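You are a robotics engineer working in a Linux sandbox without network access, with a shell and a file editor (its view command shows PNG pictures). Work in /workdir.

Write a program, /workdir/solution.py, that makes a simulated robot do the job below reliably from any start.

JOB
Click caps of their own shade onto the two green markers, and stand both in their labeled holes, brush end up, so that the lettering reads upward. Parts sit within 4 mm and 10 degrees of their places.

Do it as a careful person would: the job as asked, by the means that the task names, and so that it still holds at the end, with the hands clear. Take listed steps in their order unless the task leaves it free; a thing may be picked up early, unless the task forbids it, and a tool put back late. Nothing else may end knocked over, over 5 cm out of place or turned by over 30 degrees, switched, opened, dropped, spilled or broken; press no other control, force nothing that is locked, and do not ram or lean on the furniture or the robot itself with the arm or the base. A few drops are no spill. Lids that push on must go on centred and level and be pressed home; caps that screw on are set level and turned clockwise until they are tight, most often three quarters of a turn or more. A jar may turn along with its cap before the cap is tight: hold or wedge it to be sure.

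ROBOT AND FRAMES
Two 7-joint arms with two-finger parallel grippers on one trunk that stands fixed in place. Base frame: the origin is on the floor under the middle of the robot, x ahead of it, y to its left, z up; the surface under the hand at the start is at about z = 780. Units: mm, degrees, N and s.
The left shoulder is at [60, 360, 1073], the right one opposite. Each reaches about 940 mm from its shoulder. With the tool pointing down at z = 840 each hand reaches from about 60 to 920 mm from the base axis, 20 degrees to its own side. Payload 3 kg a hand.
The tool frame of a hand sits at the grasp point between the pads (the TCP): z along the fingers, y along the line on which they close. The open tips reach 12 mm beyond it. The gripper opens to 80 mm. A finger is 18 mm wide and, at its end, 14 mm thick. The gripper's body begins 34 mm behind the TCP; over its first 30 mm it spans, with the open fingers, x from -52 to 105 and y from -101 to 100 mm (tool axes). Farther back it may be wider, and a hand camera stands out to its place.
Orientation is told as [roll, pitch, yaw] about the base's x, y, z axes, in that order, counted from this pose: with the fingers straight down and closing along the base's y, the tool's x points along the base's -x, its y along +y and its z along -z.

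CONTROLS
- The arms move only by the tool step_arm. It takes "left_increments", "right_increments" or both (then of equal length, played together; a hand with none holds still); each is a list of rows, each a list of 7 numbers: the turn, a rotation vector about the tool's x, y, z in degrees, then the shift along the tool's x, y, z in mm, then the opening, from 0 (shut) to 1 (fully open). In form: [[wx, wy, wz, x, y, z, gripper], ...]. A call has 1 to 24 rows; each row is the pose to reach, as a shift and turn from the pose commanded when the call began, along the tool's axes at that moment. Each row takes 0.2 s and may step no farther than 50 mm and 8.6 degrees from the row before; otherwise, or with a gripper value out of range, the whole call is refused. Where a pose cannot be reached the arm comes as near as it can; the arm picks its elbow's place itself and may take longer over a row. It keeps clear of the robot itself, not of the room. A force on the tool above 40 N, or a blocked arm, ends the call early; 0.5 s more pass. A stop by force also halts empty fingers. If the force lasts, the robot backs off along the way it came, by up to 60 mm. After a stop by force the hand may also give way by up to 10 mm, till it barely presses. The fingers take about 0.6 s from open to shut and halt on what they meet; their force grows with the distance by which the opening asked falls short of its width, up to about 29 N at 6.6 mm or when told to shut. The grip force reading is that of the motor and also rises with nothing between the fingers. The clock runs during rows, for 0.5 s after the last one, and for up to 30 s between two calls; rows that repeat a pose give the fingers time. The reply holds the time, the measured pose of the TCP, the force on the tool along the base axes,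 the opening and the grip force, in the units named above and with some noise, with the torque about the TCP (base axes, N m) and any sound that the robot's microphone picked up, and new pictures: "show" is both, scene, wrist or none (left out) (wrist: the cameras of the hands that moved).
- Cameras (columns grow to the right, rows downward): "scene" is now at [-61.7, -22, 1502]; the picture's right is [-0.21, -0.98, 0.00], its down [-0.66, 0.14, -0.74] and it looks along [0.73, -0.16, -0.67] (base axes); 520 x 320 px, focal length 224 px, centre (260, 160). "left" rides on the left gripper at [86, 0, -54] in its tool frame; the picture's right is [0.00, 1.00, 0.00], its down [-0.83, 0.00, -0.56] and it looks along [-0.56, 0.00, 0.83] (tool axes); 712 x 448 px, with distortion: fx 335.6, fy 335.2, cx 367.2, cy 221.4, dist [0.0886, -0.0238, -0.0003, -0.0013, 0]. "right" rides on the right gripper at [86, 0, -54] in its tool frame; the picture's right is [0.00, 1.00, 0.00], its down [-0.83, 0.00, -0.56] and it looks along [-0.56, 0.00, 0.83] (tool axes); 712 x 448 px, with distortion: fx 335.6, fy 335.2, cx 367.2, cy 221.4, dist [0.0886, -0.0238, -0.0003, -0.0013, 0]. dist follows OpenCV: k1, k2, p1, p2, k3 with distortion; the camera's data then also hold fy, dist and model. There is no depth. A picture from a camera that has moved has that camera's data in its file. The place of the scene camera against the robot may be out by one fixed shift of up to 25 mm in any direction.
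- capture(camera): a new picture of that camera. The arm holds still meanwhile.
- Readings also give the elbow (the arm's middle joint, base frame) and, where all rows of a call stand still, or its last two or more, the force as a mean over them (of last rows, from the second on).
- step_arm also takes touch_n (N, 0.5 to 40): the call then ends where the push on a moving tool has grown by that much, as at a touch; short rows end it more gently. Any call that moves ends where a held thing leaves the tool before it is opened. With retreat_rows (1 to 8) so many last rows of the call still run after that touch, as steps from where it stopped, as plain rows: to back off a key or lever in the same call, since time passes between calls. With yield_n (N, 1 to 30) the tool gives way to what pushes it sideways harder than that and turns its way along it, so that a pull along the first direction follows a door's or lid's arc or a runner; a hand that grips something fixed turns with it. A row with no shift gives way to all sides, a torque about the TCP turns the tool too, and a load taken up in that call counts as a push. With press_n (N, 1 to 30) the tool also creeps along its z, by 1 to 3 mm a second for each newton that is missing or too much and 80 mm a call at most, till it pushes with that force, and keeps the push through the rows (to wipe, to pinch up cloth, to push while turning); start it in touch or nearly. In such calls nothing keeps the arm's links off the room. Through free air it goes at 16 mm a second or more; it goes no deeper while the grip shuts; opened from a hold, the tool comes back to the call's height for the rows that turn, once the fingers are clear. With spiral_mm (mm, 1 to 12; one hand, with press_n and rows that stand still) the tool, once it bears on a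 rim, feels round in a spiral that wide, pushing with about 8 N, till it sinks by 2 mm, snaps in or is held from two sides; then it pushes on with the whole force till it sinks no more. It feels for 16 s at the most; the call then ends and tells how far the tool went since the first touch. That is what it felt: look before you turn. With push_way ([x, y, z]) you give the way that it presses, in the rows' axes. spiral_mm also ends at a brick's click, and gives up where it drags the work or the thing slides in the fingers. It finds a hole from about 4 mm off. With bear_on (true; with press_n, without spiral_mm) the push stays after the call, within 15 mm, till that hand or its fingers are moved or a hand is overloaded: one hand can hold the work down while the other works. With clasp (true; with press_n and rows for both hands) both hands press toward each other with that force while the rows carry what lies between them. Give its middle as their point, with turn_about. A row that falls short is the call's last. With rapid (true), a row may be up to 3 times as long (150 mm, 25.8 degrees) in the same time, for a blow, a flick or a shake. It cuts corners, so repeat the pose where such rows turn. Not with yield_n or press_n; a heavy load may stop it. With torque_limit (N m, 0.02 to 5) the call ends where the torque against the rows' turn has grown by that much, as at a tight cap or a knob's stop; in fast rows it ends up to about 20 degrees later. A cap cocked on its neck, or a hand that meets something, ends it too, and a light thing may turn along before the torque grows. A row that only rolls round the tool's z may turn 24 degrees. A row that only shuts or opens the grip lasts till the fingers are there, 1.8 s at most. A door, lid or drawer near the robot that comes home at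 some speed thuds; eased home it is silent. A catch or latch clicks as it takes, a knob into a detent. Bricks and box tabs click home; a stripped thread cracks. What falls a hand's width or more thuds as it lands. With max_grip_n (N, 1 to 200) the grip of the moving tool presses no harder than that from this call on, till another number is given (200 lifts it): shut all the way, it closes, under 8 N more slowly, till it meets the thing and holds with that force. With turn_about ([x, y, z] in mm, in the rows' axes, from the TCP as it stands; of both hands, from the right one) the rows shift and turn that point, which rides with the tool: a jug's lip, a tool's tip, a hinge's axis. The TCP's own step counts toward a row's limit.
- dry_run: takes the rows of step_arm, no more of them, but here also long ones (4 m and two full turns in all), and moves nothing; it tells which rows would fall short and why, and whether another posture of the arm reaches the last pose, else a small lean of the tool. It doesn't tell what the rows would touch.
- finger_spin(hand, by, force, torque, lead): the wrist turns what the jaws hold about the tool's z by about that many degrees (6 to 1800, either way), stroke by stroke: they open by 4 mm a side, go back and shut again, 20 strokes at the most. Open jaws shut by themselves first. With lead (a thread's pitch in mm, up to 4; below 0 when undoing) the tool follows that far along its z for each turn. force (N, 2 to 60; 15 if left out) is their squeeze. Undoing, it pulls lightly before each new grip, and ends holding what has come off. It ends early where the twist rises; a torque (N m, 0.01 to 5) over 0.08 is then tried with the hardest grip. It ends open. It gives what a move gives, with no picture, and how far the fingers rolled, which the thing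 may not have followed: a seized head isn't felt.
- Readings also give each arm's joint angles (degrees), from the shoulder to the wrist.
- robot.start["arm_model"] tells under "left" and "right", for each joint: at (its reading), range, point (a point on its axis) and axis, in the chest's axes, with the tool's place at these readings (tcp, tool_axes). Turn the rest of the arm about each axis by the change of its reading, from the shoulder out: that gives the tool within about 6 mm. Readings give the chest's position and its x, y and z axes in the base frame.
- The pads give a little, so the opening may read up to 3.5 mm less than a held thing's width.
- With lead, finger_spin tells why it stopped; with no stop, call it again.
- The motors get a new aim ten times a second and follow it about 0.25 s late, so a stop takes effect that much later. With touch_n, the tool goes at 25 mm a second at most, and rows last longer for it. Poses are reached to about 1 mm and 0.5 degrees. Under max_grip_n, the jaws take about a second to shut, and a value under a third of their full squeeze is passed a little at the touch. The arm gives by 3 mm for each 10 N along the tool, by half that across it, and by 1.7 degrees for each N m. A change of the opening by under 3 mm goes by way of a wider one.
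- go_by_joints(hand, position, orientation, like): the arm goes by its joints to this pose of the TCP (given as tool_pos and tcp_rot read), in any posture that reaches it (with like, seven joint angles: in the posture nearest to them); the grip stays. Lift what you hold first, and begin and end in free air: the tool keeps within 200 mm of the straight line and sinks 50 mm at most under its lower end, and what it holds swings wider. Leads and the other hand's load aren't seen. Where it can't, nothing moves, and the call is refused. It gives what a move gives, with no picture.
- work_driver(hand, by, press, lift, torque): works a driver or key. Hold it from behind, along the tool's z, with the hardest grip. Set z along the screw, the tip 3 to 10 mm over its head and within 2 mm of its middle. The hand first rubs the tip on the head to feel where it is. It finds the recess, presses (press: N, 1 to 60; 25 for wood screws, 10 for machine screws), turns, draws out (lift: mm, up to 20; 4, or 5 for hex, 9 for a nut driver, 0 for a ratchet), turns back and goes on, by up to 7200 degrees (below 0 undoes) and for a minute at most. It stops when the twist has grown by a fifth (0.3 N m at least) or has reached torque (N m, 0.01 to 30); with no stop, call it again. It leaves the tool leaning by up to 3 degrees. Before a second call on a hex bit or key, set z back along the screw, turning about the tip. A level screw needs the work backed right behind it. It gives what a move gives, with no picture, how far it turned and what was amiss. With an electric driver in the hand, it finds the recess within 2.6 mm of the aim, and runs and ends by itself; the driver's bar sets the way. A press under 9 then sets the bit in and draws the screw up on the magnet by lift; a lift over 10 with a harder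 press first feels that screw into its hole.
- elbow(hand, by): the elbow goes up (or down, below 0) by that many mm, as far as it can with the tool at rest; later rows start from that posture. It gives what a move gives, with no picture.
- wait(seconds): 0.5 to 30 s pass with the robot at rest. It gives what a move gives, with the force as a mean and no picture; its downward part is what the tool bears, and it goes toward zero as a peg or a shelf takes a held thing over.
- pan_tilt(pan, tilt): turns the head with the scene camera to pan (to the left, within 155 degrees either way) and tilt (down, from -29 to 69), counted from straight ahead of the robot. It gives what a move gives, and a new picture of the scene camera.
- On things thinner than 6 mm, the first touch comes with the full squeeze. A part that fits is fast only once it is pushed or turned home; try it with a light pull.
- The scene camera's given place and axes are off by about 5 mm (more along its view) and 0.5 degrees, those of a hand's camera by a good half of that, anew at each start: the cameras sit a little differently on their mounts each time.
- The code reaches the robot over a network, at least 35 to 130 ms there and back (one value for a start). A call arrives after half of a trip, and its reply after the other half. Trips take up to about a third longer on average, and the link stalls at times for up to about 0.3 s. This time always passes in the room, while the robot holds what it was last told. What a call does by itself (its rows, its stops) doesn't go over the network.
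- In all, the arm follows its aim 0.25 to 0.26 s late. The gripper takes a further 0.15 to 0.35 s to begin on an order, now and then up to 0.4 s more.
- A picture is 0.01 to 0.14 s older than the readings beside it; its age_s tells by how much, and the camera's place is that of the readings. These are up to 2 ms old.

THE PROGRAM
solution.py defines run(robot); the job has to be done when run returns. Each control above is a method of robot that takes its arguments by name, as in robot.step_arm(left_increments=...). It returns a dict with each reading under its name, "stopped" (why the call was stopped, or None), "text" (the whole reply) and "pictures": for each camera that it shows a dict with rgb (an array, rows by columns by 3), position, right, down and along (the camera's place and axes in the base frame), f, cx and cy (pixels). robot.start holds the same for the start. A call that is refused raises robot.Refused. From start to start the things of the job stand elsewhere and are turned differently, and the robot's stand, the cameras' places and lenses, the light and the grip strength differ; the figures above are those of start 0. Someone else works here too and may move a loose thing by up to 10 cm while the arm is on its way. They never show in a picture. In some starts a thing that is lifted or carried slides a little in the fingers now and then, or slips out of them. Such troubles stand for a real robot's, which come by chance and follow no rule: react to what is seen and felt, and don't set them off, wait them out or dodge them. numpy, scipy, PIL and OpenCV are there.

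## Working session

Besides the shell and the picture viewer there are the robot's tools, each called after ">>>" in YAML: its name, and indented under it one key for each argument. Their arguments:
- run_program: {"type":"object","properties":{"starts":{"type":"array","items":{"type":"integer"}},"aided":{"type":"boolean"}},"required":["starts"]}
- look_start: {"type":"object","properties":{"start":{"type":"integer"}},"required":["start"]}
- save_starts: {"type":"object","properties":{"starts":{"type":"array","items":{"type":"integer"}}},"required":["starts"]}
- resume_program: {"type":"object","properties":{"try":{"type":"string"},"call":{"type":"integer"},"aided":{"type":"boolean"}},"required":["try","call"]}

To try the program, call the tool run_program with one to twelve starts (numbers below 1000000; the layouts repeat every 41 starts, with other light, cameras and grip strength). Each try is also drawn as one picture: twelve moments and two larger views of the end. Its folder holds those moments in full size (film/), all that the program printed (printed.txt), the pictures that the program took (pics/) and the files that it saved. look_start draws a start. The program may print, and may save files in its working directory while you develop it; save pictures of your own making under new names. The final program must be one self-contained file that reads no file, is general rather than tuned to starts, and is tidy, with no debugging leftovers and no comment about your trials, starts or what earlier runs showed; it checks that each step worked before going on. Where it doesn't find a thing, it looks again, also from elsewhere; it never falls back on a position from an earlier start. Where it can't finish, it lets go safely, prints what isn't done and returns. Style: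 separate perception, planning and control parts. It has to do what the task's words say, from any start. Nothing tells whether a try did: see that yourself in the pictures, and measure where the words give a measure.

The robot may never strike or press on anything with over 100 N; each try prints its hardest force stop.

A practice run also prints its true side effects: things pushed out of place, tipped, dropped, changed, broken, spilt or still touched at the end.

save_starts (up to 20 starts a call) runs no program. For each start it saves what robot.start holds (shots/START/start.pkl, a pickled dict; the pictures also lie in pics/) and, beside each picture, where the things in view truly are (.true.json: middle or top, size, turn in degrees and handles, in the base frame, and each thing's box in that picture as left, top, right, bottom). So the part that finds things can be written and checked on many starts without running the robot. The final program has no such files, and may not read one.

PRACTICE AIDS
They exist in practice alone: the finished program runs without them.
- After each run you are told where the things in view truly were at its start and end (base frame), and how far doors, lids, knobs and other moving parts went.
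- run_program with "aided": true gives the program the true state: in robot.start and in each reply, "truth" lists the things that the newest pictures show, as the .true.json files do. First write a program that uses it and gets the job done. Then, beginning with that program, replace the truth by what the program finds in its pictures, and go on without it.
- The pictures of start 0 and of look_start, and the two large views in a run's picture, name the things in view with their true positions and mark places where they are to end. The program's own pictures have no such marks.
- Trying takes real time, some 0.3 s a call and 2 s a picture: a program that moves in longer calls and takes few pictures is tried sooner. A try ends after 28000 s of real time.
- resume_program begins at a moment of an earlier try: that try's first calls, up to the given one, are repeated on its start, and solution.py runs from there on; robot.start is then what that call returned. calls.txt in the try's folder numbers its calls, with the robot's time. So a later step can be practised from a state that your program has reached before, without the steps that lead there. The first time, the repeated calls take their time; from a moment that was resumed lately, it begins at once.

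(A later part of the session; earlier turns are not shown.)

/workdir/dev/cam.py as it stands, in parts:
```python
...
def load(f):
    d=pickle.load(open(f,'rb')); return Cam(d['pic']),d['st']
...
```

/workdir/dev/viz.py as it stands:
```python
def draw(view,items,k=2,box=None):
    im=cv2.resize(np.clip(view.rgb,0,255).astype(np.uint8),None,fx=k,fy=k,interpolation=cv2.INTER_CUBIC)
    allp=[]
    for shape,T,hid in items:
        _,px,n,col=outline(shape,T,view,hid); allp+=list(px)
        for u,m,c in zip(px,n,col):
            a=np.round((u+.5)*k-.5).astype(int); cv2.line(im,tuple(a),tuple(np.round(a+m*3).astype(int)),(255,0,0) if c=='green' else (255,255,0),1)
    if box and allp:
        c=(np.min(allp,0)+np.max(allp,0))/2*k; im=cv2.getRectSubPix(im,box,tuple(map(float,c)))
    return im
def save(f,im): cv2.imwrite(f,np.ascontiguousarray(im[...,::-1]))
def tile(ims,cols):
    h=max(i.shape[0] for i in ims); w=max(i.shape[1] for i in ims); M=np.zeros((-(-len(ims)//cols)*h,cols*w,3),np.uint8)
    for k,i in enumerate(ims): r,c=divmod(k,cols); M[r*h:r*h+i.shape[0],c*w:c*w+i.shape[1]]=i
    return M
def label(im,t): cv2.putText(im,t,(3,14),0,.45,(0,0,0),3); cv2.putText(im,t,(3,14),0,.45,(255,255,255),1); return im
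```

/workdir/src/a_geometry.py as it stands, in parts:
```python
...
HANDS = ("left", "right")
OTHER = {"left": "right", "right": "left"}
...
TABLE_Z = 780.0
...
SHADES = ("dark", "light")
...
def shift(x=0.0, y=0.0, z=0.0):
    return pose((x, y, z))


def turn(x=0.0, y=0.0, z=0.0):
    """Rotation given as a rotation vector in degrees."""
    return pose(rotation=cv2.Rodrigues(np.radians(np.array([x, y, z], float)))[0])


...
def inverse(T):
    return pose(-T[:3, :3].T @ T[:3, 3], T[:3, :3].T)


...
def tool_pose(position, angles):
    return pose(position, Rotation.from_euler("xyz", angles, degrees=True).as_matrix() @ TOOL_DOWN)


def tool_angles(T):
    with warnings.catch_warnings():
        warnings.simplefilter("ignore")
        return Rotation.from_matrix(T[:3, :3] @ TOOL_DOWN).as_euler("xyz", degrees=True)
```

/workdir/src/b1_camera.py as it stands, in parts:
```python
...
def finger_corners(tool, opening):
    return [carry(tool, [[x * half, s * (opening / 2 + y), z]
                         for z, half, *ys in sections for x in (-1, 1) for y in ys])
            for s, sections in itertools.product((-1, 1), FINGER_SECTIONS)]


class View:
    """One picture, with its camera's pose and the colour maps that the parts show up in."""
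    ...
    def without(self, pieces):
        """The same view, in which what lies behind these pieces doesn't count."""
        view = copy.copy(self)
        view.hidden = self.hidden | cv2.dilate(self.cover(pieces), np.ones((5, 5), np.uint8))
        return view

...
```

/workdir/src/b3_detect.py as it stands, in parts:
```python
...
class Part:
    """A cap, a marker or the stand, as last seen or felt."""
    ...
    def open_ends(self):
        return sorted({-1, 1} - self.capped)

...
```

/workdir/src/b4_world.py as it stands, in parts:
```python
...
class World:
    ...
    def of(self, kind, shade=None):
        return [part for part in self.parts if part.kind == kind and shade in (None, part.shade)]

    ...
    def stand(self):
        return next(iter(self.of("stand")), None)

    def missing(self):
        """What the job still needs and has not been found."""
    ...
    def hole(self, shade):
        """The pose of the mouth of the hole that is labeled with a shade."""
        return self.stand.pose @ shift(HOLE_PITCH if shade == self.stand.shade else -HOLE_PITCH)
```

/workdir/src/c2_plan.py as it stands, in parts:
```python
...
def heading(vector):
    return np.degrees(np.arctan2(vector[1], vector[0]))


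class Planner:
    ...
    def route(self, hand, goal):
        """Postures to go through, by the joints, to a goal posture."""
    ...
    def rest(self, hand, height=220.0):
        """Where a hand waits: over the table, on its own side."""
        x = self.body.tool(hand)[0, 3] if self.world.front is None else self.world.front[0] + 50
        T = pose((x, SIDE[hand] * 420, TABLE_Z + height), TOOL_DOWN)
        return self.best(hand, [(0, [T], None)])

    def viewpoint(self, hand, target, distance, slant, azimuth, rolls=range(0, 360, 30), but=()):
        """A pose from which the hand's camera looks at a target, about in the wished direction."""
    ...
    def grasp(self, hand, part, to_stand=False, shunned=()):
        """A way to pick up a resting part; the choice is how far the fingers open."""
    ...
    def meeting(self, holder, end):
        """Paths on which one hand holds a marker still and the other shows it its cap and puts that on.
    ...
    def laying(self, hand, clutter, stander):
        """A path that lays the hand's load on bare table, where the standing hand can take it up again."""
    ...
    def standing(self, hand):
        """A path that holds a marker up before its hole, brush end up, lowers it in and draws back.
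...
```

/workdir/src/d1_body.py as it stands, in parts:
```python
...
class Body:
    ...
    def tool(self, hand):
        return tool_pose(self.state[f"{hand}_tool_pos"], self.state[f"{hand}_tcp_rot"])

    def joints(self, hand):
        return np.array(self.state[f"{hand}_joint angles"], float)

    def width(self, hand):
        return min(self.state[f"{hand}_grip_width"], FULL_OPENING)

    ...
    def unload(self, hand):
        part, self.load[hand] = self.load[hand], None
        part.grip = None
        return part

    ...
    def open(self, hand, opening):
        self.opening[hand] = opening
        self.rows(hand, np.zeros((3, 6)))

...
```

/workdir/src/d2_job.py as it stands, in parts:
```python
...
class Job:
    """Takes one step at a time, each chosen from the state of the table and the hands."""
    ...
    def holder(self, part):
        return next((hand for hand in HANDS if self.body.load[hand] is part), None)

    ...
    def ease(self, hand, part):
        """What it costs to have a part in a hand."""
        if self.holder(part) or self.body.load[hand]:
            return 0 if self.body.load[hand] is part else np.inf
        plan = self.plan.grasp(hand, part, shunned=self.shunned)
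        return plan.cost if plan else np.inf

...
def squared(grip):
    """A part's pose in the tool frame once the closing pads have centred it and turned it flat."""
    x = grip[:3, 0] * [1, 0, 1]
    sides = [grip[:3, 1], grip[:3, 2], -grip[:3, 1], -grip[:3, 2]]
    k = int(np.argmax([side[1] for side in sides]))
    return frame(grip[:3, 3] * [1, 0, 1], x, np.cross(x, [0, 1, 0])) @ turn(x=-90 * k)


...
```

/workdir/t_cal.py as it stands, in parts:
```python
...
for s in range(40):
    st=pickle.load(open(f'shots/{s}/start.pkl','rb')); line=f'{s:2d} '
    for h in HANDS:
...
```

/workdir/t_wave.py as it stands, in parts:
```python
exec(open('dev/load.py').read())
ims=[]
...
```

```bash
cd /workdir; cat > dev/load.py <<'E'
import pickle,json,time,glob,sys
exec(''.join(open(f).read() for f in sorted(glob.glob('src/*.py'))+['dev/viz.py']))
np.set_printoptions(precision=1,suppress=True,linewidth=200)
cal=pickle.load(open('cal.pkl','rb'))
def truth(s):
    T={}
    for c in ['scene','left','right']:
        for t in json.load(open(f'shots/{s}/pics/000_{c}.true.json'))['things']: T[t['name']]=t
    return T
def startview(s,h):
    st=pickle.load(open(f'shots/{s}/start.pkl','rb'))
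    T=tool_pose(st[h+'_tool_pos'],st[h+'_tcp_rot']); M,g=cal[s,h]
    return View(st['pictures'][h],T@M,g).without(finger_corners(T,st[h+'_grip_width']))
def true_parts(T):
    P=[]
    for n,t in T.items():
        sh=n.split()[0]
        if n.endswith('green marker'): P.append(Part('marker',shift(*t['centre'])@turn(z=t['yaw']+90)@shift(-15),{-1} if sh=='dark' else set(),shade=sh))
        elif n.endswith('tip cap') and n!='dark green fine tip cap':
            P.append(Part('cap',shift(*t['centre'])@(turn(z=t['yaw']-90) if t['tilt']>45 else turn(z=t['yaw'])@turn(y=90)),shade=sh))
        elif n=='wooden marker stand': P.append(Part('stand',shift(*t['centre'])@shift(z=23)@turn(z=t['yaw']+180),shade='dark'))
    return P
def loadview(f):
    d=pickle.load(open(f,'rb')); pic=dict(d['pic'],rgb=cv2.imdecode(d['pic']['png'],1))
    v=View(pic,d['camera'],d['gain']).without([p for h in HANDS for p in finger_corners(d['tools'][h],d['widths'][h])])
    d['P']=[]
    for p in d['parts']:
        q=dict(p); h=q.pop('holder'); q=Part(**{k:x for k,x in q.items() if k in Part.__dataclass_fields__}); q.holder=h; d['P'].append(q)
    return v,d
E
sed -i 's/for shape,T,hid in items/for shape,T in items/; s/outline(shape,T,view,hid)/outline(shape,T,view)/' dev/viz.py
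cat > t_plan.py <<'E'
exec(open('dev/load.py').read())
class Fake: pass
def put(job,h,T,q,w=None):
    s=job.body.state; s[h+'_tool_pos']=T[:3,3]; s[h+'_tcp_rot']=tool_angles(T); s[h+'_joint angles']=q
    if w is not None: s[h+'_grip_width']=w
    if job.body.load[h]: job.body.load[h].pose=T@job.body.load[h].grip
def go(job,pl,what):
    if pl is None: print('   NONE',what); return False
    try: n=len(job.plan.route(pl.hand,pl.joints))
    except Setback as e: n='X'
    if V or n!=1 or pl.cost>18: print('  ',what,pl.hand,round(pl.cost,1),'stops',n,pl.joints.round(),pl.path[-1][:3,3].round(),tool_angles(pl.path[-1]).round())
    put(job,pl.hand,pl.path[0],pl.joints); return True
def pick(job,h,p,**k):
    go(job,job.plan.rest(OTHER[h]),'rest')
    pl=job.plan.grasp(h,p,**k)
    if not go(job,pl,'grasp '+p.kind): return False
    p.grip=squared(inverse(pl.path[2])@p.pose); job.body.load[h]=p; put(job,h,pl.path[0],pl.joints,13); return True
V=len(sys.argv)>3
for s in range(int(sys.argv[1]),int(sys.argv[2])):
    t0=time.time()
    r=Fake(); r.start=pickle.load(open(f'shots/{s}/start.pkl','rb')); job=Job(r); w=job.world; w.parts=true_parts(truth(s))
    job.body.mount={h:cal[s,h][0] for h in HANDS}; w.front=w.stand.position*[1,1,0]+[-140,0,TABLE_Z]
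    print(s,w.stand.position,w.missing())
    for sh in SHADES:
        m=w.of('marker',sh)[0]
        while m.open_ends:
            ch=[(job.ease(h,m)+job.ease(OTHER[h],c),h,k) for h in HANDS for k,c in enumerate(w.of('cap',sh))]
            c,h,k=min(ch)
            if not np.isfinite(c): print('   no assignment',sh,ch,[x.position for x in w.of('cap',sh)],m.position); break
            cap=w.of('cap',sh)[k]
            if not job.holder(m): pick(job,h,m)
            pick(job,OTHER[h],cap)
            e=m.open_ends[0]; pl=job.plan.meeting(h,e)
            if pl is None: print('   NO MEETING',m.grip,cap.grip)
            else: go(job,job.plan.rest(OTHER[h]),'rest'); go(job,pl[0],'still'); go(job,pl[1],'moving')
            w.parts.remove(job.body.unload(OTHER[h])); m.capped.add(e); go(job,job.plan.rest(OTHER[h]),'rest')
        h=job.holder(m)
        if h:
            g=np.mgrid[200:900:5,-500:500:5].reshape(2,-1).T; g=np.c_[g,np.full(len(g),780)]
            pl=job.plan.laying(h,(g,np.zeros(len(g),bool)),'left'); go(job,pl,'lay'); job.body.unload(h); m.pose=pl.choice.pose
    for sh in SHADES:
        m=w.of('marker',sh)[0]
        if m.open_ends or not pick(job,'left',m,to_stand=True): continue
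        pl=job.plan.standing('left')
        if go(job,pl,'stand'):
            put(job,'left',pl.path[1],pl.joints)
            across=job.body.tool('left')[:3,1]; target=(m.position+w.hole(sh)[:3,3])/2
            go(job,job.plan.viewpoint('right',target,290,58,heading(across*np.sign(across[1]))),'watch')
            m.pose=pl.choice; m.stood=True
        job.body.unload('left')
    print('   t',round(time.time()-t0,1))
E
OMP_NUM_THREADS=1 python3 t_plan.py 0 2 v
```

```text
0 [710. 112. 826.] []
   rest right 0.4 stops 1 [ -0.   7.  -6. 121.   1.  52.  -7.] [ 620. -420. 1000.] [0. 0. 0.]
   grasp marker left 9.6 stops 1 [  12.   57.   25.   60.  -23.   56. -178.] [789.  -6. 794.] [  0.  12. 147.]
   rest left 2.3 stops 1 [-13.   7.   7. 121.  -1.  52.  -5.] [ 620.  420. 1000.] [0. 0. 0.]
   grasp cap right 1.7 stops 1 [ 14.  39.  20.  86. -15.  58. -55.] [676.  -4. 806.] [ 0.  0. 93.]
   rest right 1.2 stops 1 [-13.   7.   7. 121.  -1.  52.  -5.] [ 620. -420. 1000.] [0. 0. 0.]
   still left 13.1 stops 2 [-11.  32.  30. 116. 100.  80.  31.] [ 600.    8. 1013.] [180.  78. -90.]
   moving right 13.1 stops 1 [ 18.  28.  21.  63.  -9.  91. -54.] [ 600.   -0. 1145.] [ 0.  0. 90.]
   rest right 1.5 stops 1 [-13.   7.   7. 121.  -1.  52.  -5.] [ 620. -420. 1000.] [0. 0. 0.]
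   lay left 4.0 stops 2 [ 14.  26.  19. 106.  -2.  60.  33.] [566.  32. 795.] [ 0. 12. -0.]
   rest left 0.8 stops 1 [-13.   7.   7. 121.  -1.  52.  -5.] [ 620.  420. 1000.] [0. 0. 0.]
   grasp marker right 0.8 stops 1 [ -3.  27.   6. 103.  -4.  50. -67.] [ 711. -329.  796.] [ 0.  0. 72.]
   rest right 0.8 stops 1 [-12.   7.   6. 121.  -1.  52.  -5.] [ 620. -420. 1000.] [0. 0. 0.]
   grasp cap left 11.8 stops 1 [  13.   58.   29.   63.  -28.   43. -178.] [779. -73. 796.] [  0.  22. 140.]
   rest left 2.4 stops 1 [-13.   7.   7. 121.  -1.  52.  -5.] [ 620.  420. 1000.] [0. 0. 0.]
   still right 10.3 stops 1 [ -7.  10.  27. 126. 101.  73.  -3.] [ 557.   -6. 1092.] [90. 45.  0.]
   moving left 10.3 stops 2 [-12.  48.  23.  89.  81.  97.   2.] [ 617.   65. 1031.] [-111.   41.  -30.]
   rest left 1.5 stops 2 [-13.   7.   7. 121.  -1.  52.  -5.] [ 620.  420. 1000.] [0. 0. 0.]
   rest right 1.1 stops 1 [ -9.   7.   3. 121.  -0.  52.  -6.] [ 620. -420. 1000.] [0. 0. 0.]
   grasp cap left 15.2 stops 1 [  11.   63.   18.   40.  -17.   90. -181.] [775. 121. 795.] [  0. -12. 156.]
   rest left 2.7 stops 1 [-13.   7.   7. 121.  -1.  52.  -5.] [ 620.  420. 1000.] [0. 0. 0.]
   still right 12.8 stops 1 [  -9.   25.   29.  117.   96.   70. -143.] [ 600.   -6. 1022.] [ 90. -90.   0.]
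   moving left 12.8 stops 1 [ -5.  32.  16. 111.  84.  68.  40.] [600.  67. 974.] [-0. 78. 90.]
   rest left 1.3 stops 1 [ -7.   7.   1. 121.  -0.  52.  -6.] [ 620.  420. 1000.] [0. 0. 0.]
   lay right 9.0 stops 2 [   6.   40.   47.   98.  -34.   57. -115.] [530. 112. 793.] [  0.   0. 180.]
   rest right 1.7 stops 1 [-38.   8.  32. 121.  -6.  53.  -2.] [ 620. -420. 1000.] [0. 0. 0.]
   grasp marker left 1.5 stops 1 [  15.   13.   20.  131.  -38.   25. -113.] [533.  32. 796.] [  0.  20. 180.]
   stand left 11.7 stops 3 [ -25.   31.   22.   98.   61.   76. -124.] [710. 221. 897.] [ -0. -70. -90.]
   NONE watch
   rest right 0.1 stops 1 [-34.   8.  28. 121.  -5.  52.  -3.] [ 620. -420. 1000.] [0. 0. 0.]
   grasp marker left 1.8 stops 1 [  7.  23.  18. 109.   1.  68.  24.] [562. 112. 796.] [ 0. 20.  0.]
   stand left 40.1 stops X [115.  73. -81. 125. 142.   8. -64.] [621.  92. 897.] [ -0. -70.  -0.]
   watch right 1.5 stops 1 [-19.  25.  45. 106.  14.  45. -77.] [ 657.  -56. 1027.] [ -0. -30.  90.]
   t 44.4
1 [560. 262. 826.] []
   rest right 1.2 stops 1 [ -5. -17.  -3. 149.  -1.  49.  -7.] [ 470. -420. 1000.] [0. 0. 0.]
   grasp marker left 2.4 stops 1 [ -14.   29.   37.  109.  -22.   50. -179.] [650. 149. 792.] [  0.   0. 147.]
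   rest left 2.3 stops 1 [-38. -20.  30. 149.  13.  50. -18.] [ 470.  420. 1000.] [0. 0. 0.]
   grasp cap right 5.2 stops 1 [ 21.  40.  33.  89. -25.  58. -32.] [536. 152. 806.] [ 0.  0. 93.]
   NO MEETING [[ 1.   0.   0.   0. ]
 [ 0.  -1.   0.   0. ]
 [ 0.  -0.  -1.   6.5]
 [ 0.   0.   0.   1. ]] [[ 0.   0.   1.   0. ]
 [ 0.  -1.   0.   0. ]
 [ 1.  -0.  -0.   9.5]
 [ 0.   0.   0.   1. ]]
   rest right 1.8 stops 1 [  5. -18. -14. 149.  -6.  49.  -4.] [ 470. -420. 1000.] [0. 0. 0.]
   lay left 3.8 stops 1 [-11.  -4.  41. 147.   4.  36. -64.] [450. 142. 793.] [  0.   0. -90.]
   rest left 1.1 stops 1 [-20. -18.  12. 149.   5.  49. -12.] [ 470.  420. 1000.] [0. 0. 0.]
   grasp marker right 0.9 stops 1 [  6.  13.  12. 125.  -4.  42. -55.] [ 590. -189.  796.] [ 0.  0. 76.]
   rest right 1.2 stops 1 [ -5. -17.  -4. 149.  -1.  49.  -7.] [ 470. -420. 1000.] [0. 0. 0.]
   grasp cap left 2.3 stops 1 [  -5.   32.   36.  103.  -23.   52. -175.] [640.  70. 794.] [  0.   0. 144.]
   rest left 2.4 stops 1 [-38. -20.  30. 149.  13.  50. -18.] [ 470.  420. 1000.] [0. 0. 0.]
   still right 4.5 stops 1 [  4.   4.  19. 144. 109.  77.  29.] [ 450.   -6. 1024.] [90. 90.  0.]
   moving left 4.5 stops 1 [-14.  24.  24. 137.  95.  78.  20.] [450.  66. 962.] [-90.  90.   0.]
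   rest left 1.8 stops 1 [-21. -18.  13. 149.   5.  49. -12.] [ 470.  420. 1000.] [0. 0. 0.]
   rest right 1.8 stops 1 [-20. -18.  12. 149.   5.  49. -12.] [ 470. -420. 1000.] [0. 0. 0.]
   grasp cap left 4.7 stops 1 [ -13.   45.   37.   84.  -29.   61. -183.] [749. 174. 794.] [  0.   0. 147.]
   rest left 2.8 stops 1 [-38. -20.  30. 149.  13.  50. -18.] [ 470.  420. 1000.] [0. 0. 0.]
   still right 5.4 stops 1 [   4.    4.   19.  144.  109.   77. -151.] [ 450.   -6. 1024.] [ 90. -90.   0.]
   moving left 5.4 stops 1 [-14.  24.  24. 137.  95.  78.  20.] [450.  66. 962.] [-90.  90.   0.]
   rest left 1.8 stops 1 [-21. -18.  13. 149.   5.  49. -12.] [ 470.  420. 1000.] [0. 0. 0.]
   lay right 13.7 stops 4 [  -4.   43.   68.  114.  -48.   58. -182.] [380. 142. 793.] [  0.   0. -90.]
   rest right 2.9 stops 1 [-38. -20.  30. 149.  13.  50. -18.] [ 470. -420. 1000.] [0. 0. 0.]
   grasp marker left 4.9 stops 1 [ -7.  -7.  31. 152.  43.  33.  78.] [450. 166. 796.] [ 0. 20. 90.]
   stand left 12.6 stops 1 [ -29.   15.    3.  120.   58.   92. -140.] [560. 371. 889.] [ -0. -70. -90.]
   NONE watch
   rest right 0.2 stops 1 [-38. -20.  30. 149.  13.  50. -18.] [ 470. -420. 1000.] [0. 0. 0.]
   grasp marker left 6.2 stops 2 [-16. -23.  46. 162.  59.  40.  71.] [380. 174. 796.] [ 0. 20. 90.]
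   stand left 19.1 stops 2 [ -18.  -40.   45.  163. -155.   18. -171.] [471. 242. 897.] [ -0. -70.  -0.]
   watch right 1.7 stops 1 [  1.  14.  44. 119.  23.  32. -66.] [ 502.   97. 1025.] [  0. -30.  90.]
   t 40.9
```

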